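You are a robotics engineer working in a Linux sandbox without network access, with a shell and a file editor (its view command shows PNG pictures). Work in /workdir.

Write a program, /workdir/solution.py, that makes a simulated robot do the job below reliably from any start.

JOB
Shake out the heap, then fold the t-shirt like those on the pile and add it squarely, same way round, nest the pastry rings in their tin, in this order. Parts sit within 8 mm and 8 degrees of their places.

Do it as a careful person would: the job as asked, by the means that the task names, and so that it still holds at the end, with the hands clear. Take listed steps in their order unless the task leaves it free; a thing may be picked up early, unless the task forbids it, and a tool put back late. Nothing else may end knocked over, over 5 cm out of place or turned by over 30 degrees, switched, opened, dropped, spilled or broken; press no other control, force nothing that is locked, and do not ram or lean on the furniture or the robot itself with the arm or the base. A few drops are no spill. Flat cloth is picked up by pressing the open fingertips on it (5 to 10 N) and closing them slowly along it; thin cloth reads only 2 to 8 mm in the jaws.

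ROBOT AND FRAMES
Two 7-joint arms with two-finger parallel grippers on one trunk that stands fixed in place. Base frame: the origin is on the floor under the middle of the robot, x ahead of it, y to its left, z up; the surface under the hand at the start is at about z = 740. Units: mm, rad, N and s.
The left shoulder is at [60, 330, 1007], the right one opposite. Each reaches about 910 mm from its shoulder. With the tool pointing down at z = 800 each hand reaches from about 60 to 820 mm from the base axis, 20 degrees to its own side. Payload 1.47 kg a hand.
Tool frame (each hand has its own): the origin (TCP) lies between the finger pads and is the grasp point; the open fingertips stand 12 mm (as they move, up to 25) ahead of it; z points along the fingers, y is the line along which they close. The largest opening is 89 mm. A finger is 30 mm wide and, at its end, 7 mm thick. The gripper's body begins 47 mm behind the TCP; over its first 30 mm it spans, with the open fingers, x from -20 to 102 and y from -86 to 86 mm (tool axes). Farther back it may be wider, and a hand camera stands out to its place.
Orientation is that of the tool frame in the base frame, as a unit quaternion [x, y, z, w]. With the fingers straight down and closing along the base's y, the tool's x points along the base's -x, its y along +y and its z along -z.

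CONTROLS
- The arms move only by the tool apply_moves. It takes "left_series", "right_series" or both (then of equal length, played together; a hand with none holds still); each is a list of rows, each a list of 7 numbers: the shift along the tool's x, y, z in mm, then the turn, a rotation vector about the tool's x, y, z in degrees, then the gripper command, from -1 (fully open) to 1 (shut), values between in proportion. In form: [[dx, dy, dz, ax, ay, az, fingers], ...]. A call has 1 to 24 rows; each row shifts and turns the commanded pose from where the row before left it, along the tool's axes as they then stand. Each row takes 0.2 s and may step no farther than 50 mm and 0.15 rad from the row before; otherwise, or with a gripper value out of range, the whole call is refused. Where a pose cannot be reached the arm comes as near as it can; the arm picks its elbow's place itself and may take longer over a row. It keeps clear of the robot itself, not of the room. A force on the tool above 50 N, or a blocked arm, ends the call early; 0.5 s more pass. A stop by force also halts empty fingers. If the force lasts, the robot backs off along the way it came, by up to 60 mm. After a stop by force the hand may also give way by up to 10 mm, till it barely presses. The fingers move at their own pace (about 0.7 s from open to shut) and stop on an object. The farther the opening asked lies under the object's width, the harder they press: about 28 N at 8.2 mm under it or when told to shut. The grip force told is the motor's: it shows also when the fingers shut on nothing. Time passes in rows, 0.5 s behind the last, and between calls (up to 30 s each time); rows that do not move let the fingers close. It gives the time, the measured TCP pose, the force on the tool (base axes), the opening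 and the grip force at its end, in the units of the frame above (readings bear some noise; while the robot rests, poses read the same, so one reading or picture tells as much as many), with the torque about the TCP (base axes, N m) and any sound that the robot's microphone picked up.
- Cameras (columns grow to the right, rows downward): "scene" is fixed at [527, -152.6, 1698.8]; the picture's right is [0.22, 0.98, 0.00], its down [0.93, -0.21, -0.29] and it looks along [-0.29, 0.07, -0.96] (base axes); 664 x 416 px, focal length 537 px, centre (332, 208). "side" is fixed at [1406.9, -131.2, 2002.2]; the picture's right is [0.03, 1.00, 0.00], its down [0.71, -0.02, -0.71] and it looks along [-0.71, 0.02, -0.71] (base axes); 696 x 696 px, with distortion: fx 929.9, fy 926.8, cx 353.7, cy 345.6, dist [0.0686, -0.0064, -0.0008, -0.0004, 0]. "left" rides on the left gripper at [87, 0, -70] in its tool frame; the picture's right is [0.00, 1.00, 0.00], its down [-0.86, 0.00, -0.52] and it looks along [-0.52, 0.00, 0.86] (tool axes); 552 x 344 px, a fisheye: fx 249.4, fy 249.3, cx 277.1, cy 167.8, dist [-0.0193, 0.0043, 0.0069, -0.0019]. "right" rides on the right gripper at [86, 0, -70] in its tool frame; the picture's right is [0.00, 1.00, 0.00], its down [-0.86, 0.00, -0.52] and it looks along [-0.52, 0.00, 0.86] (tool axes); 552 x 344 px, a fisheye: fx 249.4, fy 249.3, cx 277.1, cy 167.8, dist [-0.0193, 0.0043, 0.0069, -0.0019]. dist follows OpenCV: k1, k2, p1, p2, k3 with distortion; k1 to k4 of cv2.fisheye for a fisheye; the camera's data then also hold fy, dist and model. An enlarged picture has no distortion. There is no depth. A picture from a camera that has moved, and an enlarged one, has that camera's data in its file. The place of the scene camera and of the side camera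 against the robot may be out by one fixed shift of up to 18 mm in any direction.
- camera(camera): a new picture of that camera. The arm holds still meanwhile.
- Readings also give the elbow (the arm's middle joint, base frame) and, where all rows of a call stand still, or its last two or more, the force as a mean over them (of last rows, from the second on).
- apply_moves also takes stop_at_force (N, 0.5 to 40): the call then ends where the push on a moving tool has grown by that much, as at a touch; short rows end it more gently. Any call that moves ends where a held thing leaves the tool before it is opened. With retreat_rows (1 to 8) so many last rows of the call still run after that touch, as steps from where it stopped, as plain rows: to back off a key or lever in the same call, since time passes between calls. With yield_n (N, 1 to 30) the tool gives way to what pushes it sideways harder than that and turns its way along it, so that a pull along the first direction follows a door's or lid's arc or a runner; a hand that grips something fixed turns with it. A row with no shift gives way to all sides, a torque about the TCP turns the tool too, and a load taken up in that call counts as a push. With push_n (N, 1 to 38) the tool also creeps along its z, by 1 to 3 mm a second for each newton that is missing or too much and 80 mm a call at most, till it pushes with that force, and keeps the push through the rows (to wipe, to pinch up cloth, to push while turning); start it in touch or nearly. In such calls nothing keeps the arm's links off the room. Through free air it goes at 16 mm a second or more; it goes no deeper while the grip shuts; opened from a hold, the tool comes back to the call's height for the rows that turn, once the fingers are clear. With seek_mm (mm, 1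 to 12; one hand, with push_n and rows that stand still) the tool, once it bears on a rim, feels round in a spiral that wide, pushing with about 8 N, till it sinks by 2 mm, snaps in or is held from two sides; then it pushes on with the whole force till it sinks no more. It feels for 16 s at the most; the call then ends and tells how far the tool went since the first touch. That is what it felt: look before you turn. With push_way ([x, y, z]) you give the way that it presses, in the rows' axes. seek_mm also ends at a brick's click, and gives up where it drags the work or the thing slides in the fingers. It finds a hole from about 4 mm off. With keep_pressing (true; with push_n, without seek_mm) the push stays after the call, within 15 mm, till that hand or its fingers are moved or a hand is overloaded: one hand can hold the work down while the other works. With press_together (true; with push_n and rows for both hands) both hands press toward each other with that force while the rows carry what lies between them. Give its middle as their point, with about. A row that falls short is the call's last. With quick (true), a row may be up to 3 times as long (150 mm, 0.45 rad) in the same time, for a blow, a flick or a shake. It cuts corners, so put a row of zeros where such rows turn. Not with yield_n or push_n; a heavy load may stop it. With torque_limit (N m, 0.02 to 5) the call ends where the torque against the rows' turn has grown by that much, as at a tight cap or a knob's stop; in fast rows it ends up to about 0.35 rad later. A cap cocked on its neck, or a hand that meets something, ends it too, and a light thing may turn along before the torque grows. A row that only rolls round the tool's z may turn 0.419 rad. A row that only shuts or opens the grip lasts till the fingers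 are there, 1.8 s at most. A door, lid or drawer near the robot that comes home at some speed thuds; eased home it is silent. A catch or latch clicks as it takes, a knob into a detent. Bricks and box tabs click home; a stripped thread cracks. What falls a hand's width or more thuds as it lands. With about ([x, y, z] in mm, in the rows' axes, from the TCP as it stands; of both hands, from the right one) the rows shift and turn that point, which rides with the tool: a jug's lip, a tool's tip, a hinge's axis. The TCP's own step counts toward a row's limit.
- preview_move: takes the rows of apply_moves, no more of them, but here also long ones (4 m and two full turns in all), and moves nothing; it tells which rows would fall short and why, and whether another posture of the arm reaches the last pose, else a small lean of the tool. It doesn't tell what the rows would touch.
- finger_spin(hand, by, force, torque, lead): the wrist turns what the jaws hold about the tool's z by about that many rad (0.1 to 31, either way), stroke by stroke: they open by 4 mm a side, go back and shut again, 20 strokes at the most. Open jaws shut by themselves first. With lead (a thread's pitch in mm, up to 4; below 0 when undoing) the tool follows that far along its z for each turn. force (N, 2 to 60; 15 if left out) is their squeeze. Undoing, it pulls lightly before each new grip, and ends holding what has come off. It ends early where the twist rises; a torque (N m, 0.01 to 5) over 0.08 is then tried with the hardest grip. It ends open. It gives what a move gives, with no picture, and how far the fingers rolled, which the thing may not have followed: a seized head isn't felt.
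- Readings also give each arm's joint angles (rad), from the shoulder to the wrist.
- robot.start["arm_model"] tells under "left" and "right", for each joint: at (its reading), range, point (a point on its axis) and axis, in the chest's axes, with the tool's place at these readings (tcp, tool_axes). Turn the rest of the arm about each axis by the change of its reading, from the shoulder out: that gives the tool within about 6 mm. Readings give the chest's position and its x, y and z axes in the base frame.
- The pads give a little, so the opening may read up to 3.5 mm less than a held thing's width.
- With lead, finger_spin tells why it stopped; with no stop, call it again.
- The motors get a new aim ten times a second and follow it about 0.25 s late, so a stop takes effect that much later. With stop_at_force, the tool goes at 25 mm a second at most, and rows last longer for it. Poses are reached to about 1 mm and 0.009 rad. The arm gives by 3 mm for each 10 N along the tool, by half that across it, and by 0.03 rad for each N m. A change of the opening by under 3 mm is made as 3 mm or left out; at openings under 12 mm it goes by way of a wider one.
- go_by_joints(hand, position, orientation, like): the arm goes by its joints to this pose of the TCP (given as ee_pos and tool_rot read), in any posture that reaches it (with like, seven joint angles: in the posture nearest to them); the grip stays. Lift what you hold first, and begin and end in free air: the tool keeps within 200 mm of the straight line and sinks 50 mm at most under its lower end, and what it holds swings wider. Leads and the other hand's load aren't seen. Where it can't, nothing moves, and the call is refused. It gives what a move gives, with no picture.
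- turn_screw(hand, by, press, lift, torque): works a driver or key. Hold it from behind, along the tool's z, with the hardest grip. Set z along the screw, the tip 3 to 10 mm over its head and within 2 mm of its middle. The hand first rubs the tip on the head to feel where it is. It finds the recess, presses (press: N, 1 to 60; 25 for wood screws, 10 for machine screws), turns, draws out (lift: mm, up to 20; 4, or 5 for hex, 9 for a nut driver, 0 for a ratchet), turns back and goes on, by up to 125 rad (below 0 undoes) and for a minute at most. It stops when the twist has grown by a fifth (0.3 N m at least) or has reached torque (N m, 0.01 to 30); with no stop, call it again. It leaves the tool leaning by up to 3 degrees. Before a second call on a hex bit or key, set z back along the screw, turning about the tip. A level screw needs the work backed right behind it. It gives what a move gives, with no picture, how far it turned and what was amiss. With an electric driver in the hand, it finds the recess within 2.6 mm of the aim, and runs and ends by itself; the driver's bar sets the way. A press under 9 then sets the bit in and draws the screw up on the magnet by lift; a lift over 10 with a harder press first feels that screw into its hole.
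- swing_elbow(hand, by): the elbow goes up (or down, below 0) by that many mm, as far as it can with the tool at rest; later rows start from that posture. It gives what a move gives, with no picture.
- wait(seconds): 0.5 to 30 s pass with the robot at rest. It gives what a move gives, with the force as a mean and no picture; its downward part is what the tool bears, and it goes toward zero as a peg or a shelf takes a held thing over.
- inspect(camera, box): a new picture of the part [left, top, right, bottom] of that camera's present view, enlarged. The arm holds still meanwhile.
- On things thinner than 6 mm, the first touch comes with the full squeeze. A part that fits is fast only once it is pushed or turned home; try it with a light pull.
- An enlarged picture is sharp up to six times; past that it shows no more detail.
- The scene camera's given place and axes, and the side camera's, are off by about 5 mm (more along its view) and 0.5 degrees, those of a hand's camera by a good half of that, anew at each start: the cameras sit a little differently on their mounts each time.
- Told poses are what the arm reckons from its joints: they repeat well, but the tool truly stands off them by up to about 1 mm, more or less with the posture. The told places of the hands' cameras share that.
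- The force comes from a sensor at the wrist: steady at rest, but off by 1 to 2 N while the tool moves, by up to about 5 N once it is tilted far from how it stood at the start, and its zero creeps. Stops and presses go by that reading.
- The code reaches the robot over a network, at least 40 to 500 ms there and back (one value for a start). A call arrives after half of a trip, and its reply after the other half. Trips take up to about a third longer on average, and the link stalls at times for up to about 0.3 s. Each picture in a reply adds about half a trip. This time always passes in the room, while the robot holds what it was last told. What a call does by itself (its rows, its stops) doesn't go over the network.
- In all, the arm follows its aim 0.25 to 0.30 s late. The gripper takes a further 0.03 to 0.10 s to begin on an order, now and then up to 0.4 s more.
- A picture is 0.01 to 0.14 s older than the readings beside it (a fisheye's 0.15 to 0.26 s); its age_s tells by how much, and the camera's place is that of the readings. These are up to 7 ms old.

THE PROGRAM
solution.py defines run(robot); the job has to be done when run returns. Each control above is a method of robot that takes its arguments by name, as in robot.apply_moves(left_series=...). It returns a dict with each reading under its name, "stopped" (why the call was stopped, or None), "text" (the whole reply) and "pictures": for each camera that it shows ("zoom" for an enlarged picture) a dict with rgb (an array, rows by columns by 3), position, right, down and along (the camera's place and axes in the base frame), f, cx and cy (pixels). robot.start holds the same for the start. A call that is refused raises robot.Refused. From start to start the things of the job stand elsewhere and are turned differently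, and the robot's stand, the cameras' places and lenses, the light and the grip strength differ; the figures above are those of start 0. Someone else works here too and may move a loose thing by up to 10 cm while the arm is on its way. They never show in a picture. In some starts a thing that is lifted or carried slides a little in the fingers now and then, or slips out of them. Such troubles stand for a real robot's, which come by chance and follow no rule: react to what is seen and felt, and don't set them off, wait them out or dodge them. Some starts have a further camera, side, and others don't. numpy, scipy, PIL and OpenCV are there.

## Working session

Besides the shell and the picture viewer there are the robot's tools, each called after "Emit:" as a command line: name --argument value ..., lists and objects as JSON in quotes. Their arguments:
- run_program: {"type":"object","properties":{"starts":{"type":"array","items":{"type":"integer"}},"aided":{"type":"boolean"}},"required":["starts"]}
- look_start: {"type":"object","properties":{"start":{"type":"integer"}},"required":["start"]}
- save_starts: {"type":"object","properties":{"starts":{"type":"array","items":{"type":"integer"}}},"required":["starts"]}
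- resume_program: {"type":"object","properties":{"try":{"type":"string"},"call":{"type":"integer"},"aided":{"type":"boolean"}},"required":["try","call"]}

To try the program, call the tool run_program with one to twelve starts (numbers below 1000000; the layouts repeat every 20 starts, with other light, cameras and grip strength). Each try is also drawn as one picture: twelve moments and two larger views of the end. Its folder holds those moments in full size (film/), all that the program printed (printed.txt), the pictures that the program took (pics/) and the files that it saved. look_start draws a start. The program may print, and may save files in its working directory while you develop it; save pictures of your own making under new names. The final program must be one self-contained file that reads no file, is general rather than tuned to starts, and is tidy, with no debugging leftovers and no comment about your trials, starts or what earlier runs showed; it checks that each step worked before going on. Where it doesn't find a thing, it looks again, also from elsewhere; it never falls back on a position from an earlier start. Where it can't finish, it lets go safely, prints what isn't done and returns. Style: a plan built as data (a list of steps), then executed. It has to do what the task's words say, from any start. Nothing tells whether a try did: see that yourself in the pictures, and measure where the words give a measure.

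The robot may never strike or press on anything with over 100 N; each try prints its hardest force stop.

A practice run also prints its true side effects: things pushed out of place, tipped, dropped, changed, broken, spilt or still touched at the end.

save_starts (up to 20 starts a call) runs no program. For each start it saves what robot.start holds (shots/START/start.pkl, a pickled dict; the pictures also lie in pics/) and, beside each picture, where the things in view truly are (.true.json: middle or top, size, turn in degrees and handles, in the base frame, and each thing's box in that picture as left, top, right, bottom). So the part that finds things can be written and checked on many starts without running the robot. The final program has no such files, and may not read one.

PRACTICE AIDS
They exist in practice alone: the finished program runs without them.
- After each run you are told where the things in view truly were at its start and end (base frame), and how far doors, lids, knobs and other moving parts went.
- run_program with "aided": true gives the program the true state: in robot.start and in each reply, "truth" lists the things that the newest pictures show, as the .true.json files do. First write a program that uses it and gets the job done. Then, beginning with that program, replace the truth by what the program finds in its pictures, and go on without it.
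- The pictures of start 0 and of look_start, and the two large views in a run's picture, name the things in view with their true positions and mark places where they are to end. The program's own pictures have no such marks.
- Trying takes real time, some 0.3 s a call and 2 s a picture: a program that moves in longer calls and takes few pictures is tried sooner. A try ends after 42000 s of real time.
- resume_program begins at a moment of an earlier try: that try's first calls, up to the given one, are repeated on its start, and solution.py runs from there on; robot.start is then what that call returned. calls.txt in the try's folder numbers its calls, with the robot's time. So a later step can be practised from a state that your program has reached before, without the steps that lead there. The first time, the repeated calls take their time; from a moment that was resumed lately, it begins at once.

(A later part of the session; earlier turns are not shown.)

Emit:
run_program --starts '[39,40,41,42,43,44,45]' --aided true

```text
start 39: the program ran to its end; ended at 279 s after 105 calls; force stops 0; side effects: none; picture: runs/015_start39/film.png
truly, at the start (base frame, mm): pink t-shirt middle [486.0, -335.0, 775.0], its own corners (two of the hem, then the upper outer ends) [[552.0, -339.0, 741.0], [494.0, -340.0, 741.0], [451.0, -241.0, 741.0], [541.0, -414.0, 746.0]], the middle of its top edge [400.0, -335.0, 750.0], 19% lying open; ring tin middle [373.0, -75.0, 751.0], turned -92.0 degrees; largest pastry ring middle [379.0, 56.0, 756.0], turned -121.0 degrees; large pastry ring middle [287.0, -72.0, 756.0], turned -93.0 degrees; medium pastry ring middle [284.0, 75.0, 756.0], turned -109.0 degrees; small pastry ring middle [431.0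, 159.0, 756.0], turned -67.0 degrees; smallest pastry ring middle [285.0, 146.0, 756.0], turned -114.0 degrees; folded pink t-shirt middle [609.0, -22.0, 771.0], turned -107.0 degrees; folded pink t-shirt middle [607.0, -17.0, 750.0], turned -110.0 degrees
truly, at the end (base frame, mm): pink t-shirt middle [486.0, -335.0, 775.0], its own corners (two of the hem, then the upper outer ends) [[552.0, -339.0, 741.0], [494.0, -340.0, 741.0], [451.0, -241.0, 741.0], [541.0, -414.0, 746.0]], the middle of its top edge [400.0, -335.0, 750.0], 19% lying open; ring tin middle [372.0, -75.0, 751.0], turned -91.0 degrees; largest pastry ring middle [344.0, -33.0, 768.0], turned -134.0 degrees; large pastry ring middle [287.0, -72.0, 756.0], turned -93.0 degrees; medium pastry ring middle [284.0, 75.0, 756.0], turned -109.0 degrees; small pastry ring middle [431.0, 159.0, 756.0], turned -67.0 degrees; smallest pastry ring middle [285.0, 146.0, 756.0], turned -114.0 degrees; folded pink t-shirt middle [609.0, -22.0, 771.0], turned -107.0 degrees; folded pink t-shirt middle [607.0, -17.0, 750.0], turned -110.0 degrees; espresso cup middle [353.0, -638.0, 764.0], turned 90.0 degrees; white truffle middle [283.0, -615.0, 753.0], turned -90.0 degrees; mini tartlet middle [283.0, -688.0, 751.0], turned -90.0 degrees; mini canele middle [355.0, -725.0, 756.0], turned -90.0 degrees; pistachio cake middle [283.0, -765.0, 749.0], turned -90.0 degrees; mousse glass middle [355.0, -800.0, 763.0], turned -90.0 degrees
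nest the 58 mm ring: the ring slipped out
nest the 58 mm ring: the tin is no longer where it was
nest the 58 mm ring: the ring is not in the tin yet
nest the 58 mm ring: the ring is not in the tin yet
nest the 58 mm ring: the ring is not in the tin yet
nest the 58 mm ring: the ring is not in the tin yet
nest the 58 mm ring: the ring is not in the tin yet
nest the 58 mm ring: the ring is not in the tin yet
undone 5

start 40: the program ran to its end; ended at 368 s after 177 calls; force stops 0; side effects: none; picture: runs/015_start40/film.png
truly, at the start (base frame, mm): pink t-shirt middle [494.0, -325.0, 775.0], its own corners (two of the hem, then the upper outer ends) [[428.0, -321.0, 741.0], [486.0, -320.0, 741.0], [528.0, -420.0, 741.0], [439.0, -247.0, 746.0]], the middle of its top edge [580.0, -326.0, 750.0], 19% lying open; ring tin middle [440.0, -21.0, 751.0], turned -74.0 degrees; largest pastry ring middle [464.0, 102.0, 756.0], turned -84.0 degrees; large pastry ring middle [304.0, -40.0, 756.0], turned -67.0 degrees; medium pastry ring middle [263.0, 65.0, 756.0], turned -96.0 degrees; small pastry ring middle [393.0, 164.0, 756.0], turned -84.0 degrees; smallest pastry ring middle [395.0, 74.0, 756.0], turned -80.0 degrees; folded pink t-shirt middle [666.0, 32.0, 771.0], turned -85.0 degrees; folded pink t-shirt middle [666.0, 38.0, 750.0], turned -87.0 degrees
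truly, at the end (base frame, mm): pink t-shirt middle [494.0, -325.0, 775.0], its own corners (two of the hem, then the upper outer ends) [[428.0, -321.0, 741.0], [486.0, -320.0, 741.0], [528.0, -420.0, 741.0], [439.0, -247.0, 746.0]], the middle of its top edge [580.0, -326.0, 750.0], 19% lying open; ring tin middle [441.0, -18.0, 751.0], turned -74.0 degrees; largest pastry ring middle [441.0, -16.0, 760.0], turned -96.0 degrees; large pastry ring middle [441.0, -15.0, 760.0], turned -56.0 degrees; medium pastry ring middle [442.0, -13.0, 760.0], turned -89.0 degrees; small pastry ring middle [441.0, -14.0, 760.0], turned 34.0 degrees; smallest pastry ring middle [440.0, -14.0, 760.0], turned -89.0 degrees; folded pink t-shirt middle [666.0, 32.0, 771.0], turned -85.0 degrees; folded pink t-shirt middle [666.0, 38.0, 750.0], turned -87.0 degrees; espresso cup middle [353.0, -638.0, 764.0], turned 90.0 degrees; white truffle middle [283.0, -615.0, 753.0], turned -90.0 degrees; mini tartlet middle [283.0, -688.0, 751.0], turned -90.0 degrees; mini canele middle [355.0, -725.0, 756.0], turned -90.0 degrees; pistachio cake middle [283.0, -765.0, 749.0], turned -90.0 degrees; mousse glass middle [355.0, -800.0, 763.0], turned -90.0 degrees
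nest the 58 mm ring: the tin is no longer where it was
nest the 58 mm ring: the tin is no longer where it was
nest the 30 mm ring: the ring slipped out
nest the 30 mm ring: the ring is not in the tin yet
nest the 30 mm ring: the ring is not in the tin yet
nest the 30 mm ring: the ring is not in the tin yet
nest the 30 mm ring: the ring is not in the tin yet
nest the 30 mm ring: the ring is not in the tin yet
nest the 30 mm ring: the ring is not in the tin yet
undone 0

start 41: the program ran to its end; ended at 407 s after 204 calls; force stops 0; side effects: none; picture: runs/015_start41/film.png
truly, at the start (base frame, mm): pink t-shirt middle [494.0, -325.0, 775.0], its own corners (two of the hem, then the upper outer ends) [[428.0, -321.0, 741.0], [486.0, -320.0, 741.0], [528.0, -420.0, 741.0], [439.0, -247.0, 746.0]], the middle of its top edge [580.0, -326.0, 750.0], 19% lying open; ring tin middle [489.0, 75.0, 751.0], turned -102.0 degrees; largest pastry ring middle [373.0, 73.0, 756.0], turned -108.0 degrees; large pastry ring middle [325.0, -51.0, 756.0], turned -74.0 degrees; medium pastry ring middle [263.0, 26.0, 756.0], turned -89.0 degrees; small pastry ring middle [404.0, 158.0, 756.0], turned -69.0 degrees; smallest pastry ring middle [326.0, 161.0, 756.0], turned -56.0 degrees; folded pink t-shirt middle [686.0, -41.0, 771.0], turned -92.0 degrees
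truly, at the end (base frame, mm): pink t-shirt middle [494.0, -325.0, 775.0], its own corners (two of the hem, then the upper outer ends) [[428.0, -321.0, 741.0], [486.0, -320.0, 741.0], [528.0, -420.0, 741.0], [439.0, -247.0, 746.0]], the middle of its top edge [580.0, -326.0, 750.0], 19% lying open; ring tin middle [489.0, 75.0, 751.0], turned -102.0 degrees; largest pastry ring middle [488.0, 75.0, 760.0], turned -100.0 degrees; large pastry ring middle [490.0, 74.0, 760.0], turned -46.0 degrees; medium pastry ring middle [489.0, 74.0, 760.0], turned -80.0 degrees; small pastry ring middle [489.0, 74.0, 760.0], turned -78.0 degrees; smallest pastry ring middle [401.0, 161.0, 750.0], turned 0.0 degrees; folded pink t-shirt middle [684.0, -40.0, 750.0], turned -95.0 degrees; folded pink t-shirt middle [686.0, -41.0, 771.0], turned -92.0 degrees; espresso cup middle [353.0, -638.0, 764.0], turned 90.0 degrees; white truffle middle [283.0, -615.0, 753.0], turned -90.0 degrees; mini tartlet middle [283.0, -688.0, 751.0], turned -90.0 degrees; mini canele middle [355.0, -725.0, 756.0], turned -90.0 degrees; pistachio cake middle [283.0, -765.0, 749.0], turned -90.0 degrees; mousse glass middle [355.0, -800.0, 763.0], turned -90.0 degrees
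nest the 39 mm ring: stopped in row 6 (left hand): the held thing left the tool; the commanded pose is now the measured one
nest the 20 mm ring: the ring slipped out
nest the 20 mm ring: the ring is not in the tin yet
nest the 20 mm ring: the ring is not in the tin yet
nest the 20 mm ring: the ring is not in the tin yet
nest the 20 mm ring: the ring is not in the tin yet
nest the 20 mm ring: the ring is not in the tin yet
nest the 20 mm ring: the ring is not in the tin yet
nest the 20 mm ring: the ring is not in the tin yet
undone 1

start 42: the program ran to its end; ended at 145 s after 87 calls; force stops 0; side effects: none; picture: runs/015_start42/film.png
truly, at the start (base frame, mm): pink t-shirt middle [486.0, -335.0, 775.0], its own corners (two of the hem, then the upper outer ends) [[552.0, -339.0, 741.0], [494.0, -340.0, 741.0], [451.0, -241.0, 741.0], [541.0, -414.0, 746.0]], the middle of its top edge [400.0, -335.0, 750.0], 19% lying open; ring tin middle [403.0, -33.0, 751.0], turned -63.0 degrees; largest pastry ring middle [412.0, 79.0, 756.0], turned -96.0 degrees; large pastry ring middle [302.0, -19.0, 756.0], turned -77.0 degrees; medium pastry ring middle [333.0, 60.0, 756.0], turned -84.0 degrees; small pastry ring middle [428.0, 148.0, 756.0], turned -75.0 degrees; smallest pastry ring middle [284.0, 38.0, 756.0], turned -81.0 degrees; folded pink t-shirt middle [646.0, 10.0, 771.0], turned -101.0 degrees; folded pink t-shirt middle [644.0, 10.0, 750.0], turned -104.0 degrees
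truly, at the end (base frame, mm): pink t-shirt middle [486.0, -335.0, 775.0], its own corners (two of the hem, then the upper outer ends) [[552.0, -339.0, 741.0], [494.0, -340.0, 741.0], [451.0, -241.0, 741.0], [541.0, -414.0, 746.0]], the middle of its top edge [400.0, -335.0, 750.0], 19% lying open; ring tin middle [403.0, -33.0, 751.0], turned -63.0 degrees; largest pastry ring middle [404.0, -33.0, 760.0], turned -180.0 degrees; large pastry ring middle [403.0, -33.0, 760.0], turned -46.0 degrees; medium pastry ring middle [403.0, -32.0, 760.0], turned -124.0 degrees; small pastry ring middle [402.0, -31.0, 760.0], turned -93.0 degrees; smallest pastry ring middle [401.0, -30.0, 760.0], turned -75.0 degrees; folded pink t-shirt middle [646.0, 10.0, 771.0], turned -101.0 degrees; folded pink t-shirt middle [644.0, 10.0, 750.0], turned -104.0 degrees; espresso cup middle [353.0, -638.0, 764.0], turned 90.0 degrees; white truffle middle [283.0, -615.0, 753.0], turned -90.0 degrees; mini tartlet middle [283.0, -688.0, 751.0], turned -90.0 degrees; mini canele middle [355.0, -725.0, 756.0], turned -90.0 degrees; pistachio cake middle [283.0, -765.0, 749.0], turned -90.0 degrees; mousse glass middle [355.0, -800.0, 763.0], turned -90.0 degrees
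nest the 48 mm ring: the ring slipped out
nest the 30 mm ring: the ring slipped out
undone 0

start 43: the program ran to its end; ended at 360 s after 135 calls; force stops 0; side effects: none; picture: runs/015_start43/film.png
truly, at the start (base frame, mm): pink t-shirt middle [486.0, -335.0, 775.0], its own corners (two of the hem, then the upper outer ends) [[552.0, -339.0, 741.0], [494.0, -340.0, 741.0], [451.0, -241.0, 741.0], [541.0, -413.0, 746.0]], the middle of its top edge [400.0, -335.0, 750.0], 19% lying open; ring tin middle [384.0, -54.0, 751.0], turned -116.0 degrees; largest pastry ring middle [428.0, 75.0, 756.0], turned -79.0 degrees; large pastry ring middle [293.0, -50.0, 756.0], turned -78.0 degrees; medium pastry ring middle [262.0, 59.0, 756.0], turned -81.0 degrees; small pastry ring middle [352.0, 136.0, 756.0], turned -77.0 degrees; smallest pastry ring middle [360.0, 66.0, 756.0], turned -111.0 degrees; espresso cup middle [353.0, -638.0, 764.0], turned 90.0 degrees; white truffle middle [283.0, -615.0, 753.0], turned -90.0 degrees; folded pink t-shirt middle [634.0, -9.0, 771.0], turned -88.0 degrees; folded pink t-shirt middle [632.0, -6.0, 750.0], turned -91.0 degrees; mini tartlet middle [283.0, -688.0, 751.0], turned -90.0 degrees; mini canele middle [355.0, -725.0, 756.0], turned -90.0 degrees
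truly, at the end (base frame, mm): pink t-shirt middle [486.0, -335.0, 775.0], its own corners (two of the hem, then the upper outer ends) [[552.0, -339.0, 741.0], [494.0, -340.0, 741.0], [451.0, -241.0, 741.0], [541.0, -413.0, 746.0]], the middle of its top edge [400.0, -335.0, 750.0], 19% lying open; ring tin middle [384.0, -54.0, 751.0], turned -116.0 degrees; largest pastry ring middle [382.0, -54.0, 760.0], turned -47.0 degrees; large pastry ring middle [325.0, -52.0, 766.0], turned -80.0 degrees; medium pastry ring middle [262.0, 59.0, 756.0], turned -81.0 degrees; small pastry ring middle [352.0, 136.0, 756.0], turned -77.0 degrees; smallest pastry ring middle [360.0, 66.0, 756.0], turned -111.0 degrees; folded pink t-shirt middle [634.0, -9.0, 771.0], turned -88.0 degrees; folded pink t-shirt middle [632.0, -6.0, 750.0], turned -91.0 degrees; espresso cup middle [353.0, -638.0, 764.0], turned 90.0 degrees; white truffle middle [283.0, -615.0, 753.0], turned -90.0 degrees; mini tartlet middle [283.0, -688.0, 751.0], turned -90.0 degrees; mini canele middle [355.0, -725.0, 756.0], turned -90.0 degrees; pistachio cake middle [283.0, -765.0, 749.0], turned -90.0 degrees; mousse glass middle [355.0, -800.0, 763.0], turned -90.0 degrees
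gauge the camera: the ring does not show from both sides
nest the 48 mm ring: the ring slipped out
nest the 48 mm ring: the ring is not in the tin yet
nest the 48 mm ring: the ring is not in the tin yet
nest the 48 mm ring: the ring is not in the tin yet
nest the 48 mm ring: the ring is not in the tin yet
nest the 48 mm ring: the ring is not in the tin yet
nest the 48 mm ring: the ring is not in the tin yet
nest the 48 mm ring: the ring is not in the tin yet
undone 4

start 44: the program ran to its end; ended at 420 s after 199 calls; force stops 0; side effects: none; picture: runs/015_start44/film.png
truly, at the start (base frame, mm): pink t-shirt middle [486.0, -335.0, 775.0], its own corners (two of the hem, then the upper outer ends) [[552.0, -339.0, 741.0], [494.0, -340.0, 741.0], [451.0, -241.0, 741.0], [541.0, -414.0, 746.0]], the middle of its top edge [400.0, -335.0, 750.0], 19% lying open; ring tin middle [395.0, -61.0, 751.0], turned -59.0 degrees; largest pastry ring middle [502.0, 71.0, 756.0], turned -84.0 degrees; large pastry ring middle [403.0, 36.0, 756.0], turned -75.0 degrees; medium pastry ring middle [330.0, 39.0, 756.0], turned -106.0 degrees; small pastry ring middle [370.0, 110.0, 756.0], turned -77.0 degrees; smallest pastry ring middle [303.0, 135.0, 756.0], turned -65.0 degrees; folded pink t-shirt middle [680.0, -33.0, 771.0], turned -86.0 degrees; folded pink t-shirt middle [681.0, -27.0, 750.0], turned -88.0 degrees
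truly, at the end (base frame, mm): pink t-shirt middle [486.0, -335.0, 775.0], its own corners (two of the hem, then the upper outer ends) [[552.0, -339.0, 741.0], [494.0, -340.0, 741.0], [451.0, -241.0, 741.0], [541.0, -414.0, 746.0]], the middle of its top edge [400.0, -335.0, 750.0], 19% lying open; ring tin middle [395.0, -61.0, 751.0], turned -59.0 degrees; largest pastry ring middle [395.0, -63.0, 760.0], turned -94.0 degrees; large pastry ring middle [394.0, -63.0, 760.0], turned 84.0 degrees; medium pastry ring middle [394.0, -63.0, 760.0], turned -108.0 degrees; small pastry ring middle [394.0, -63.0, 760.0], turned 52.0 degrees; smallest pastry ring middle [395.0, -64.0, 760.0], turned 9.0 degrees; folded pink t-shirt middle [681.0, -27.0, 750.0], turned -88.0 degrees; folded pink t-shirt middle [680.0, -33.0, 771.0], turned -86.0 degrees; espresso cup middle [353.0, -638.0, 764.0], turned 90.0 degrees; white truffle middle [283.0, -615.0, 753.0], turned -90.0 degrees; mini tartlet middle [283.0, -688.0, 751.0], turned -90.0 degrees; mini canele middle [355.0, -725.0, 756.0], turned -90.0 degrees; pistachio cake middle [283.0, -765.0, 749.0], turned -90.0 degrees; mousse glass middle [355.0, -800.0, 763.0], turned -90.0 degrees
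nest the 58 mm ring: the ring slipped out
nest the 48 mm ring: the ring slipped out
nest the 48 mm ring: the ring is not in the tin yet
nest the 48 mm ring: the tin has moved
nest the 48 mm ring: the tin has moved
nest the 30 mm ring: the ring slipped out
nest the 30 mm ring: the ring is not in the tin yet
nest the 20 mm ring: the ring slipped out
nest the 20 mm ring: the ring is not in the tin yet
undone 0

start 45: the program ran to its end; ended at 232 s after 132 calls; force stops 0; side effects: none; picture: runs/015_start45/film.png
truly, at the start (base frame, mm): pink t-shirt middle [494.0, -325.0, 775.0], its own corners (two of the hem, then the upper outer ends) [[428.0, -321.0, 741.0], [486.0, -320.0, 741.0], [528.0, -420.0, 741.0], [439.0, -247.0, 746.0]], the middle of its top edge [580.0, -326.0, 750.0], 19% lying open; ring tin middle [405.0, -54.0, 751.0], turned -101.0 degrees; largest pastry ring middle [394.0, 68.0, 756.0], turned -108.0 degrees; large pastry ring middle [323.0, -22.0, 756.0], turned -95.0 degrees; medium pastry ring middle [315.0, 64.0, 756.0], turned -54.0 degrees; small pastry ring middle [408.0, 137.0, 756.0], turned -104.0 degrees; smallest pastry ring middle [284.0, 160.0, 756.0], turned -97.0 degrees; folded pink t-shirt middle [611.0, -72.0, 771.0], turned -78.0 degrees; folded pink t-shirt middle [610.0, -63.0, 750.0], turned -81.0 degrees; espresso cup middle [353.0, -638.0, 764.0], turned 90.0 degrees; checked napkin middle [838.0, -331.0, 766.0], its own corners [[832.0, -343.0, 741.0], [761.0, -419.0, 746.0], [949.0, -332.0, 744.0], [888.0, -226.0, 740.0]], 19% lying open; white truffle middle [283.0, -615.0, 753.0], turned -90.0 degrees
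truly, at the end (base frame, mm): pink t-shirt middle [494.0, -325.0, 775.0], its own corners (two of the hem, then the upper outer ends) [[428.0, -321.0, 741.0], [486.0, -320.0, 741.0], [528.0, -420.0, 741.0], [439.0, -247.0, 746.0]], the middle of its top edge [580.0, -326.0, 750.0], 19% lying open; ring tin middle [405.0, -54.0, 751.0], turned -100.0 degrees; largest pastry ring middle [337.0, -35.0, 756.0], turned 112.0 degrees; large pastry ring middle [303.0, 6.0, 764.0], turned -120.0 degrees; medium pastry ring middle [315.0, 64.0, 756.0], turned -54.0 degrees; small pastry ring middle [408.0, 137.0, 756.0], turned -104.0 degrees; smallest pastry ring middle [284.0, 160.0, 756.0], turned -97.0 degrees; folded pink t-shirt middle [610.0, -63.0, 750.0], turned -81.0 degrees; folded pink t-shirt middle [611.0, -72.0, 771.0], turned -78.0 degrees; espresso cup middle [353.0, -638.0, 764.0], turned 90.0 degrees; white truffle middle [283.0, -615.0, 753.0], turned -90.0 degrees; mini tartlet middle [283.0, -688.0, 751.0], turned -90.0 degrees; mini canele middle [355.0, -725.0, 756.0], turned -90.0 degrees; pistachio cake middle [283.0, -765.0, 749.0], turned -90.0 degrees; mousse glass middle [355.0, -800.0, 763.0], turned -90.0 degrees
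nest the 58 mm ring: the ring slipped out
nest the 58 mm ring: the ring is no longer where it was
nest the 58 mm ring: the tin is no longer where it was
nest the 58 mm ring: the ring is no longer where it was
nest the 58 mm ring: the ring is not in the tin yet
nest the 58 mm ring: the ring is not in the tin yet
nest the 48 mm ring: the tin has moved
nest the 48 mm ring: the ring is no longer where it was
nest the 48 mm ring: the ring is no longer where it was
nest the 48 mm ring: the ring is no longer where it was
nest the 48 mm ring: the ring is no longer where it was
nest the 48 mm ring: the ring is no longer where it was
nest the 48 mm ring: the ring is no longer where it was
nest the 48 mm ring: the ring is no longer where it was
undone 4
```

```bash
cd /workdir; cat rv.py; for s in 39 43; do echo == $s; grep -E "STEP|STOPPED|RIM|TIN|LYING|RINGS|INJECT|KEEP" runs/015_start$s/log.txt | cut -c1-260 | head -62; done
```

```text
"""rv.py out cols size run:idx,idx-idx,tag ... : montage of kept pictures"""
import pickle,sys,cv2,numpy as np
def load(r):
    K=pickle.load(open(f'/workdir/runs/{r}/keep.pkl','rb'))
    for k in K:
        if 'jpg' in k[1]: k[1]['rgb']=cv2.imdecode(np.frombuffer(k[1]['jpg'],np.uint8),1)[...,::-1].copy()
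    return K
def mont(ims,cols,size):
    def fit(i):
        s=size/max(i.shape[:2]); i=cv2.resize(i,None,fx=s,fy=s,interpolation=cv2.INTER_AREA if s<1 else cv2.INTER_CUBIC); return i[:size,:size]
    ims=[fit(i) for i in ims]; rows=[]
    for n in range(0,len(ims),cols):
        part=ims[n:n+cols]; row=np.zeros((max(i.shape[0] for i in part),size*cols,3),np.uint8)
        for j,i in enumerate(part): row[:i.shape[0],j*size:j*size+i.shape[1]]=i
        rows.append(row)
    return np.vstack(rows)
def pick(K,idx):
    out=[]
    for i in idx.split(','):
        if i.lstrip('-').isdigit(): out.append(int(i)%len(K))
        elif i[0].isdigit(): a,b=i.split('-'); out+=range(int(a),min(int(b)+1,len(K)))
        else: out+=[n for n,k in enumerate(K) if k[0].startswith(i)]
    return out
if __name__=='__main__':
    ims=[]
    for spec in sys.argv[4:]:
        r,idx=spec.split(':'); K=load(r)
        for i in pick(K,idx):
            k=K[i]; im=k[1]['rgb'].copy(); cv2.putText(im,f'{r.split("start")[1]}:{i} {k[0][:14]}',(4,24),0,.8,(255,255,0),2); ims.append(im)
    cv2.imwrite(sys.argv[1],mont(ims,int(sys.argv[2]),int(sys.argv[3]))[...,::-1])
== 39
STEP survey call 0 t 0
   KEEP 0 survey
STEP find_rings call 4 t 7.7
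   KEEP 1 find_rings
   TIN [375.0, -72.0] 1.0
   RIM 58.0 [382.0, 57.0] 1.0
   RIM 48.5 [288.0, -75.0] 0.8
   RIM 39.0 [283.0, 75.0] 0.9
   RIM 29.5 [434.0, 162.0] 0.9
   RIM 20.0 [285.0, 148.0] 0.9
  RINGS [375.0, -72.0] None None None {'ring': [373, -75, 751], 'largest': [379, 56, 756], 'large': [287, -72, 756], 'medium': [284, 75, 756], 'small': [431, 159, 756], 'smallest': [285, 146, 756]}
STEP gauge_camera call 7 t 10.8
   KEEP 2 gauge_camera
   KEEP 3 gauge_camera
  RINGS [375.0, -72.0] None [5.4, 1.5] 9.0 {'ring': [373, -75, 751], 'largest': [379, 56, 756], 'large': [287, -72, 756], 'medium': [284, 75, 756], 'small': [431, 159, 756], 'smallest': [285, 146, 756]}
STEP ring58 call 11 t 19.9
   KEEP 4 ring58
   RIM 70.0 [376.5, -77.2] 0.9
   KEEP 5 ring58
   RIM 58.0 [383.5, 53.8] 0.9
INJECT 5 6
   KEEP 6 ring58
   TIN [376.0, -77.9] 0.8
  STOPPED the ring slipped out
  RINGS [372.0, -73.9] [372.0, -73.9] [5.4, 1.5] 9.0 {'ring': [373, -75, 751], 'largest': [370, -37, 770, 38, -136], 'large': [287, -72, 756], 'medium': [284, 75, 756], 'small': [431, 159, 756], 'smallest': [285, 146, 756]}
STEP find_rings call 20 t 38.3
   KEEP 7 find_rings
   TIN [375.0, -77.0] 0.9
   RIM 58.0 [373.0, -33.0] 0.7
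   RIM 48.5 [288.0, -75.0] 0.8
   RIM 39.0 [285.0, 76.0] 0.9
   RIM 29.5 [435.0, 163.0] 1.0
   RIM 20.0 [286.0, 148.0] 1.0
  RINGS [375.0, -77.0] None [5.4, 1.5] 9.0 {'ring': [373, -75, 751], 'largest': [370, -37, 770, 38, -136], 'large': [287, -72, 756], 'medium': [284, 75, 756], 'small': [431, 159, 756], 'smallest': [285, 146, 756]}
STEP gauge_camera call 23 t 40.5
  RINGS [375.0, -77.0] None [5.4, 1.5] 9.0 {'ring': [373, -75, 751], 'largest': [370, -37, 770, 38, -136], 'large': [287, -72, 756], 'medium': [284, 75, 756], 'small': [431, 159, 756], 'smallest': [285, 146, 756]}
STEP ring58 call 23 t 40.5
   KEEP 8 ring58
   RIM 70.0 [376.8, -77.8] 0.6
  STOPPED the tin is no longer where it was
  RINGS [375.0, -77.0] None [5.4, 1.5] 9.0 {'ring': [373, -75, 751], 'largest': [370, -37, 770, 38, -136], 'large': [287, -72, 756], 'medium': [284, 75, 756], 'small': [431, 159, 756], 'smallest': [285, 146, 756]}
STEP find_rings call 25 t 45.2
   KEEP 9 find_rings
   TIN [375.0, -73.0] 0.9
   RIM 58.0 [371.0, -29.0] 0.6
   RIM 48.5 [287.0, -74.0] 0.8
   RIM 39.0 [284.0, 76.0] 0.9
   RIM 29.5 [434.0, 162.0] 1.0
   RIM 20.0 [285.0, 149.0] 0.9
   KEEP 10 find_rings
   RIM 58.0 [474.0, 185.0] 0.3
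   KEEP 11 find_rings
   RIM 58.0 [371.0, -27.0] 0.6
  RINGS [375.0, -73.0] None [5.4, 1.5] 9.0 {'ring': [373, -75, 751], 'largest': [370, -37, 770, 38, -136], 'large': [287, -72, 756], 'medium': [284, 75, 756], 'small': [431, 159, 756], 'smallest': [285, 146, 756]}
STEP gauge_camera call 32 t 54.5
  RINGS [375.0, -73.0] None [5.4, 1.5] 9.0 {'ring': [373, -75, 751], 'largest': [370, -37, 770, 38, -136], 'large': [287, -72, 756], 'medium': [284, 75, 756], 'small': [431, 159, 756], 'smallest': [285, 146, 756]}
STEP ring58 call 32 t 54.5
   KEEP 12 ring58
   RIM 58.0 [382.5, -84.2] 0.4
  STOPPED the ring is not in the tin yet
  RINGS [375.0, -73.0] None [5.4, 1.5] 9.0 {'ring': [372, -75, 751], 'largest': [344, -35, 768, 29, -134], 'large': [287, -72, 756], 'medium': [284, 75, 756], 'small': [431, 159, 756], 'smallest': [285, 146, 756]}
STEP find_rings call 38 t 84.9
== 43
STEP survey call 0 t 0
   KEEP 0 survey
STEP find_rings call 4 t 8.8
   KEEP 1 find_rings
   TIN [382.0, -51.0] 1.0
   RIM 58.0 [427.0, 75.0] 0.9
   RIM 48.5 [291.0, -51.0] 0.9
   RIM 39.0 [261.0, 58.0] 1.0
   RIM 29.5 [351.0, 136.0] 1.0
   RIM 20.0 [359.0, 66.0] 0.9
  RINGS [382.0, -51.0] None None None {'ring': [384, -54, 751], 'largest': [428, 75, 756], 'large': [293, -50, 756], 'medium': [262, 59, 756], 'small': [352, 136, 756], 'smallest': [360, 66, 756]}
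STEP gauge_camera call 7 t 12.6
   KEEP 2 gauge_camera
   KEEP 3 gauge_camera
  STOPPED the ring does not show from both sides
  RINGS [382.0, -51.0] None None None {'ring': [384, -54, 751], 'largest': [425, 22, 756], 'large': [293, -50, 756], 'medium': [262, 59, 756], 'small': [352, 136, 756], 'smallest': [360, 66, 756]}
STEP find_rings call 11 t 23.1
   KEEP 4 find_rings
   TIN [381.0, -52.0] 1.0
   RIM 58.0 [424.0, 23.0] 0.8
   RIM 48.5 [290.0, -51.0] 0.9
   RIM 39.0 [261.0, 58.0] 1.0
   RIM 29.5 [350.0, 136.0] 1.0
   RIM 20.0 [358.0, 66.0] 1.0
  RINGS [381.0, -52.0] None None None {'ring': [384, -54, 751], 'largest': [425, 22, 756], 'large': [293, -50, 756], 'medium': [262, 59, 756], 'small': [352, 136, 756], 'smallest': [360, 66, 756]}
STEP gauge_camera call 14 t 33.6
   KEEP 5 gauge_camera
   KEEP 6 gauge_camera
  RINGS [381.0, -52.0] None [1.0, 0.7] 1.5 {'ring': [384, -54, 751], 'largest': [425, 22, 756], 'large': [293, -50, 756], 'medium': [262, 59, 756], 'small': [352, 136, 756], 'smallest': [360, 66, 756]}
STEP ring58 call 20 t 46.3
   KEEP 7 ring58
   RIM 70.0 [383.8, -54.0] 0.8
   KEEP 8 ring58
   RIM 58.0 [425.5, 21.5] 0.9
   KEEP 9 ring58
   TIN [384.5, -55.7] 0.8
   KEEP 10 ring58
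   RIM 58.0 [382.5, -54.9] 1.0
  RINGS [382.5, -53.7] [381.3, -54.6] [1.0, 0.7] 1.5 {'ring': [384, -54, 751], 'largest': [382, -54, 760], 'large': [293, -50, 756], 'medium': [262, 59, 756], 'small': [352, 136, 756], 'smallest': [360, 66, 756]}
STEP ring48 call 32 t 72.3
   KEEP 11 ring48
   RIM 48.5 [292.8, -51.0] 0.9
INJECT 3 5
   KEEP 12 ring48
   TIN [382.5, -53.7] 1.0
  STOPPED the ring slipped out
  RINGS [382.5, -53.7] [381.3, -54.6] [1.0, 0.7] 1.5 {'ring': [384, -54, 751], 'largest': [382, -54, 760], 'large': [325, -52, 766, 30, -80], 'medium': [262, 59, 756], 'small': [352, 136, 756], 'smallest': [360, 66, 756]}
STEP find_rings call 39 t 83.0
   KEEP 13 find_rings
   TIN [382.0, -50.0] 0.8
   RIM 48.5 [267.0, 56.0] 0.5
   RIM 39.0 [262.0, 58.0] 1.0
   RIM 29.5 [351.0, 136.0] 1.0
   RIM 20.0 [359.0, 66.0] 1.0
   KEEP 14 find_rings
   RIM 48.5 [467.0, 163.0] 0.4
   KEEP 15 find_rings
   RIM 48.5 [311.0, -54.0] 0.3
  RINGS [382.0, -50.0] None [1.0, 0.7] 1.5 {'ring': [384, -54, 751], 'largest': [382, -54, 760], 'large': [325, -52, 766, 30, -80], 'medium': [262, 59, 756], 'small': [352, 136, 756], 'smallest': [360, 66, 756]}
STEP gauge_camera call 46 t 92.7
  RINGS [382.0, -50.0] None [1.0, 0.7] 1.5 {'ring': [384, -54, 751], 'largest': [382, -54, 760], 'large': [325, -52, 766, 30, -80], 'medium': [262, 59, 756], 'small': [352, 136, 756], 'smallest': [360, 66, 756]}
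STEP ring58 call 46 t 92.7
```

```bash
cd /workdir; for s in 40 41 44 45; do echo == $s; grep -E "STEP ring|STOPPED|LYING|RINGS|INJECT" runs/015_start$s/log.txt | python3 -c "
import sys,re
prev=None;last=''
for l in sys.stdin:
    if 'RINGS' in l:
        d=eval(l[l.index('{'):])
        ch={k:v for k,v in d.items() if prev and (len(v)!=len(prev.get(k,v)) or max(abs(a-b) for a,b in zip(v[:3],prev.get(k,v)))>3)}
        if ch or not prev: print('    ',ch or d)
        prev=d
    elif 'STEP' in l: last=l.strip()
    elif 'LYING' in l:
        if float(l.split()[-3])>.38: print(l.rstrip())
    else: print(last[5:],l.strip()[:50])
"; done; python3 rv.py /tmp/a.png 4 400 015_start39:7,12 015_start43:13,16 015_start41:-3,-2,-1 015_start45:-1
```

```text
== 40
     {'ring': [440, -21, 751], 'largest': [464, 102, 756], 'large': [304, -40, 756], 'medium': [263, 65, 756], 'small': [393, 164, 756], 'smallest': [395, 74, 756]}
ring58 call 11 t 20.6 STOPPED the tin is no longer where it was
ring58 call 18 t 34.6 STOPPED the tin is no longer where it was
     {'largest': [439, -21, 760]}
     {'large': [439, -21, 760]}
     {'medium': [440, -21, 760]}
ring30 call 55 t 90.5 INJECT 5 7
ring30 call 55 t 90.5 STOPPED the ring slipped out
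     {'small': [467, 65, 755, 90, 55]}
   LYING [214.0, 98.0] 0.4 0.0 15
   LYING [213.0, 138.0] 0.4 0.0 15
   LYING [463.0, 59.0] 0.4 150.0 15
   LYING [370.0, 203.0] 0.4 15.0 15
   LYING [465.0, 55.0] 0.5 165.0 15
   LYING [467.0, 65.0] 0.4 150.0 15
   LYING [463.0, 55.0] 0.5 156.0 4
ring30 call 69 t 109.5 STOPPED the ring is not in the tin yet
   LYING [215.0, 97.0] 0.4 0.0 15
   LYING [215.0, 137.0] 0.4 0.0 15
   LYING [462.0, 55.0] 0.5 150.0 15
   LYING [368.0, 206.0] 0.4 15.0 15
   LYING [464.0, 54.0] 0.5 165.0 15
   LYING [462.0, 56.0] 0.5 152.0 4
ring30 call 83 t 146.3 STOPPED the ring is not in the tin yet
   LYING [215.0, 95.0] 0.4 0.0 15
   LYING [215.0, 135.0] 0.4 0.0 15
   LYING [465.0, 64.0] 0.5 150.0 15
   LYING [368.0, 209.0] 0.4 15.0 15
   LYING [464.0, 55.0] 0.5 165.0 15
   LYING [462.0, 54.0] 0.5 156.0 4
ring30 call 97 t 181.5 STOPPED the ring is not in the tin yet
   LYING [213.0, -167.0] 0.4 0.0 15
   LYING [213.0, 98.0] 0.4 0.0 15
   LYING [213.0, 140.0] 0.4 0.0 15
   LYING [464.0, 65.0] 0.4 150.0 15
   LYING [370.0, 204.0] 0.4 15.0 15
   LYING [464.0, 53.0] 0.5 165.0 15
   LYING [462.0, 56.0] 0.6 152.0 4
ring30 call 111 t 217.1 STOPPED the ring is not in the tin yet
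   LYING [213.0, 97.0] 0.4 0.0 15
   LYING [213.0, 137.0] 0.4 0.0 15
   LYING [464.0, 62.0] 0.4 150.0 15
   LYING [370.0, 197.0] 0.4 15.0 15
   LYING [463.0, 52.0] 0.5 150.0 15
   LYING [463.0, 56.0] 0.5 156.0 4
ring30 call 125 t 252.4 STOPPED the ring is not in the tin yet
   LYING [216.0, -75.0] 0.4 0.0 15
   LYING [216.0, 96.0] 0.4 0.0 15
   LYING [215.0, 136.0] 0.4 0.0 15
   LYING [462.0, 55.0] 0.5 150.0 15
   LYING [368.0, 200.0] 0.4 15.0 15
   LYING [462.0, 52.0] 0.6 150.0 15
   LYING [462.0, 57.0] 0.5 152.0 4
ring30 call 139 t 286.9 STOPPED the ring is not in the tin yet
     {'largest': [441, -16, 760], 'large': [441, -15, 760], 'medium': [442, -13, 760], 'small': [335, -234, 756]}
     {'small': [441, -14, 760]}
     {'smallest': [440, -14, 760]}
== 41
     {'ring': [489, 75, 751], 'largest': [373, 73, 756], 'large': [325, -51, 756], 'medium': [263, 26, 756], 'small': [404, 158, 756], 'smallest': [326, 161, 756]}
     {'largest': [488, 75, 760]}
     {'large': [490, 74, 760]}
ring39 call 33 t 60.2 INJECT 7 8
ring39 call 33 t 60.2 STOPPED stopped in row 6 (left hand): the held thi
     {'medium': [329, 37, 756]}
     {'medium': [489, 74, 760]}
     {'small': [489, 74, 760]}
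ring20 call 64 t 107.0 INJECT 4 7
ring20 call 64 t 107.0 STOPPED the ring slipped out
     {'smallest': [401, 161, 750, 90, 0]}
   LYING [210.0, -175.0] 0.4 0.0 15
   LYING [210.0, -69.0] 0.4 0.0 15
   LYING [210.0, 37.0] 0.4 0.0 15
   LYING [209.0, 144.0] 0.5 0.0 15
   LYING [400.0, 164.0] 0.7 90.0 15
   LYING [399.0, 164.0] 0.7 90.0 15
   LYING [401.0, 163.0] 0.6 90.0 15
   LYING [400.0, 163.0] 0.6 90.0 15
ring20 call 78 t 124.4 STOPPED the ring is not in the tin yet
   LYING [210.0, -177.0] 0.4 0.0 15
   LYING [209.0, -85.0] 0.4 0.0 15
   LYING [209.0, -65.0] 0.4 0.0 15
   LYING [210.0, 44.0] 0.4 0.0 15
   LYING [209.0, 143.0] 0.5 0.0 15
   LYING [401.0, 163.0] 0.7 90.0 15
   LYING [398.0, 164.0] 0.7 90.0 15
   LYING [399.0, 164.0] 0.7 90.0 15
   LYING [399.0, 164.0] 0.6 90.0 15
ring20 call 97 t 162.5 STOPPED the ring is not in the tin yet
   LYING [210.0, -177.0] 0.4 0.0 15
   LYING [209.0, -65.0] 0.4 0.0 15
   LYING [209.0, 73.0] 0.4 0.0 15
   LYING [210.0, 143.0] 0.5 0.0 15
   LYING [402.0, 163.0] 0.7 90.0 15
   LYING [398.0, 164.0] 0.7 90.0 15
   LYING [400.0, 164.0] 0.7 90.0 15
   LYING [399.0, 164.0] 0.7 90.0 15
ring20 call 116 t 205.3 STOPPED the ring is not in the tin yet
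   LYING [207.0, -180.0] 0.4 0.0 15
   LYING [206.0, 142.0] 0.5 0.0 15
   LYING [397.0, 163.0] 0.7 90.0 15
   LYING [397.0, 163.0] 0.8 90.0 15
   LYING [400.0, 164.0] 0.6 90.0 15
   LYING [399.0, 164.0] 0.6 90.0 15
ring20 call 135 t 250.2 STOPPED the ring is not in the tin yet
   LYING [208.0, -176.0] 0.5 0.0 15
   LYING [208.0, -65.0] 0.4 0.0 15
   LYING [209.0, 94.0] 0.4 0.0 15
   LYING [209.0, 144.0] 0.5 0.0 15
   LYING [398.0, 163.0] 0.7 90.0 15
   LYING [398.0, 163.0] 0.8 90.0 15
   LYING [400.0, 163.0] 0.7 90.0 15
   LYING [399.0, 163.0] 0.7 90.0 15
ring20 call 154 t 287.7 STOPPED the ring is not in the tin yet
   LYING [209.0, -177.0] 0.4 0.0 15
   LYING [209.0, -65.0] 0.4 0.0 15
   LYING [209.0, 94.0] 0.4 0.0 15
   LYING [208.0, 144.0] 0.5 0.0 15
   LYING [399.0, 164.0] 0.8 90.0 15
   LYING [399.0, 164.0] 0.8 90.0 15
   LYING [401.0, 165.0] 0.6 90.0 15
   LYING [400.0, 165.0] 0.6 90.0 15
ring20 call 173 t 329.6 STOPPED the ring is not in the tin yet
   LYING [209.0, -177.0] 0.4 0.0 15
   LYING [210.0, -67.0] 0.4 165.0 15
   LYING [209.0, 46.0] 0.4 0.0 15
   LYING [210.0, 143.0] 0.5 0.0 15
   LYING [399.0, 163.0] 0.7 90.0 15
   LYING [399.0, 163.0] 0.7 90.0 15
   LYING [400.0, 164.0] 0.6 90.0 15
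   LYING [399.0, 164.0] 0.7 90.0 15
ring20 call 192 t 372.0 STOPPED the ring is not in the tin yet
== 44
     {'ring': [395, -61, 751], 'largest': [502, 71, 756], 'large': [403, 36, 756], 'medium': [330, 39, 756], 'small': [370, 110, 756], 'smallest': [303, 135, 756]}
ring58 call 11 t 23.3 INJECT 4 7
ring58 call 11 t 23.3 STOPPED the ring slipped out
     {'largest': [478, 17, 756]}
     {'largest': [395, -62, 760]}
ring48 call 36 t 70.2 INJECT 4 5
ring48 call 36 t 70.2 STOPPED the ring slipped out
     {'large': [387, 3, 764, 90, 156]}
   LYING [222.0, 119.0] 0.4 0.0 15
   LYING [391.0, 0.0] 0.5 60.0 15
   LYING [378.0, 3.0] 0.4 60.0 15
   LYING [387.0, 0.0] 0.5 60.0 15
   LYING [391.0, -1.0] 0.5 60.0 15
   LYING [390.0, -3.0] 0.5 60.0 15
   LYING [388.0, -1.0] 0.7 68.0 4
ring48 call 50 t 92.5 STOPPED the ring is not in the tin yet
     {'large': [334, -235, 756, 180, 73]}
ring48 call 64 t 144.4 STOPPED the tin has moved
ring48 call 80 t 171.4 STOPPED the tin has moved
     {'large': [394, -63, 760, 180, 84]}
     {'medium': [394, -63, 760]}
ring30 call 116 t 236.9 INJECT 4 7
ring30 call 116 t 236.9 STOPPED the ring slipped out
     {'small': [400, 61, 755, 90, -33]}
   LYING [216.0, 91.0] 0.5 0.0 15
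   LYING [215.0, 131.0] 0.4 0.0 15
   LYING [406.0, 55.0] 0.4 60.0 15
   LYING [401.0, 56.0] 0.4 60.0 15
   LYING [402.0, 55.0] 0.6 60.0 15
   LYING [400.0, 54.0] 0.5 60.0 15
   LYING [405.0, 55.0] 0.5 56.0 4
ring30 call 130 t 260.2 STOPPED the ring is not in the tin yet
     {'small': [335, -231, 756, 180, 34]}
     {'small': [394, -63, 760, 180, 52]}
ring20 call 157 t 330.4 INJECT 5 8
ring20 call 157 t 330.4 STOPPED the ring slipped out
     {'smallest': [284, -67, 750, 90, -35]}
   LYING [214.0, -183.0] 0.4 0.0 15
   LYING [214.0, -77.0] 0.4 0.0 15
   LYING [214.0, -73.0] 0.4 165.0 15
   LYING [213.0, 43.0] 0.4 0.0 15
   LYING [213.0, 115.0] 0.4 0.0 15
   LYING [286.0, -72.0] 0.4 60.0 15
   LYING [291.0, -77.0] 0.5 45.0 15
   LYING [286.0, -73.0] 0.5 52.0 4
ring20 call 171 t 350.4 STOPPED the ring is not in the tin yet
     {'smallest': [331, -239, 758, 168, -5]}
     {'smallest': [395, -64, 760, 180, 9]}
== 45
     {'ring': [405, -54, 751], 'largest': [394, 68, 756], 'large': [323, -22, 756], 'medium': [315, 64, 756], 'small': [408, 137, 756], 'smallest': [284, 160, 756]}
ring58 call 11 t 20.8 INJECT 10 13
ring58 call 11 t 20.8 STOPPED the ring slipped out
     {'largest': [390, -17, 770, 36, -168]}
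ring58 call 23 t 44.5 STOPPED the ring is no longer where it was
ring58 call 30 t 53.9 STOPPED the tin is no longer where it was
ring58 call 35 t 61.6 STOPPED the ring is no longer where it was
ring58 call 46 t 78.8 STOPPED the ring is not in the tin yet
     {'largest': [369, -14, 767, 28, -180], 'large': [316, -22, 756]}
ring58 call 59 t 115.9 STOPPED the ring is not in the tin yet
ring48 call 74 t 156.6 STOPPED the tin has moved
     {'largest': [337, -35, 756], 'large': [303, 6, 764, 90, -120]}
ring48 call 86 t 173.1 STOPPED the ring is no longer where it was
ring48 call 93 t 181.7 STOPPED the ring is no longer where it was
ring48 call 100 t 191.2 STOPPED the ring is no longer where it was
ring48 call 107 t 200.7 STOPPED the ring is no longer where it was
ring48 call 114 t 208.5 STOPPED the ring is no longer where it was
ring48 call 121 t 216.1 STOPPED the ring is no longer where it was
ring48 call 128 t 224.9 STOPPED the ring is no longer where it was
```

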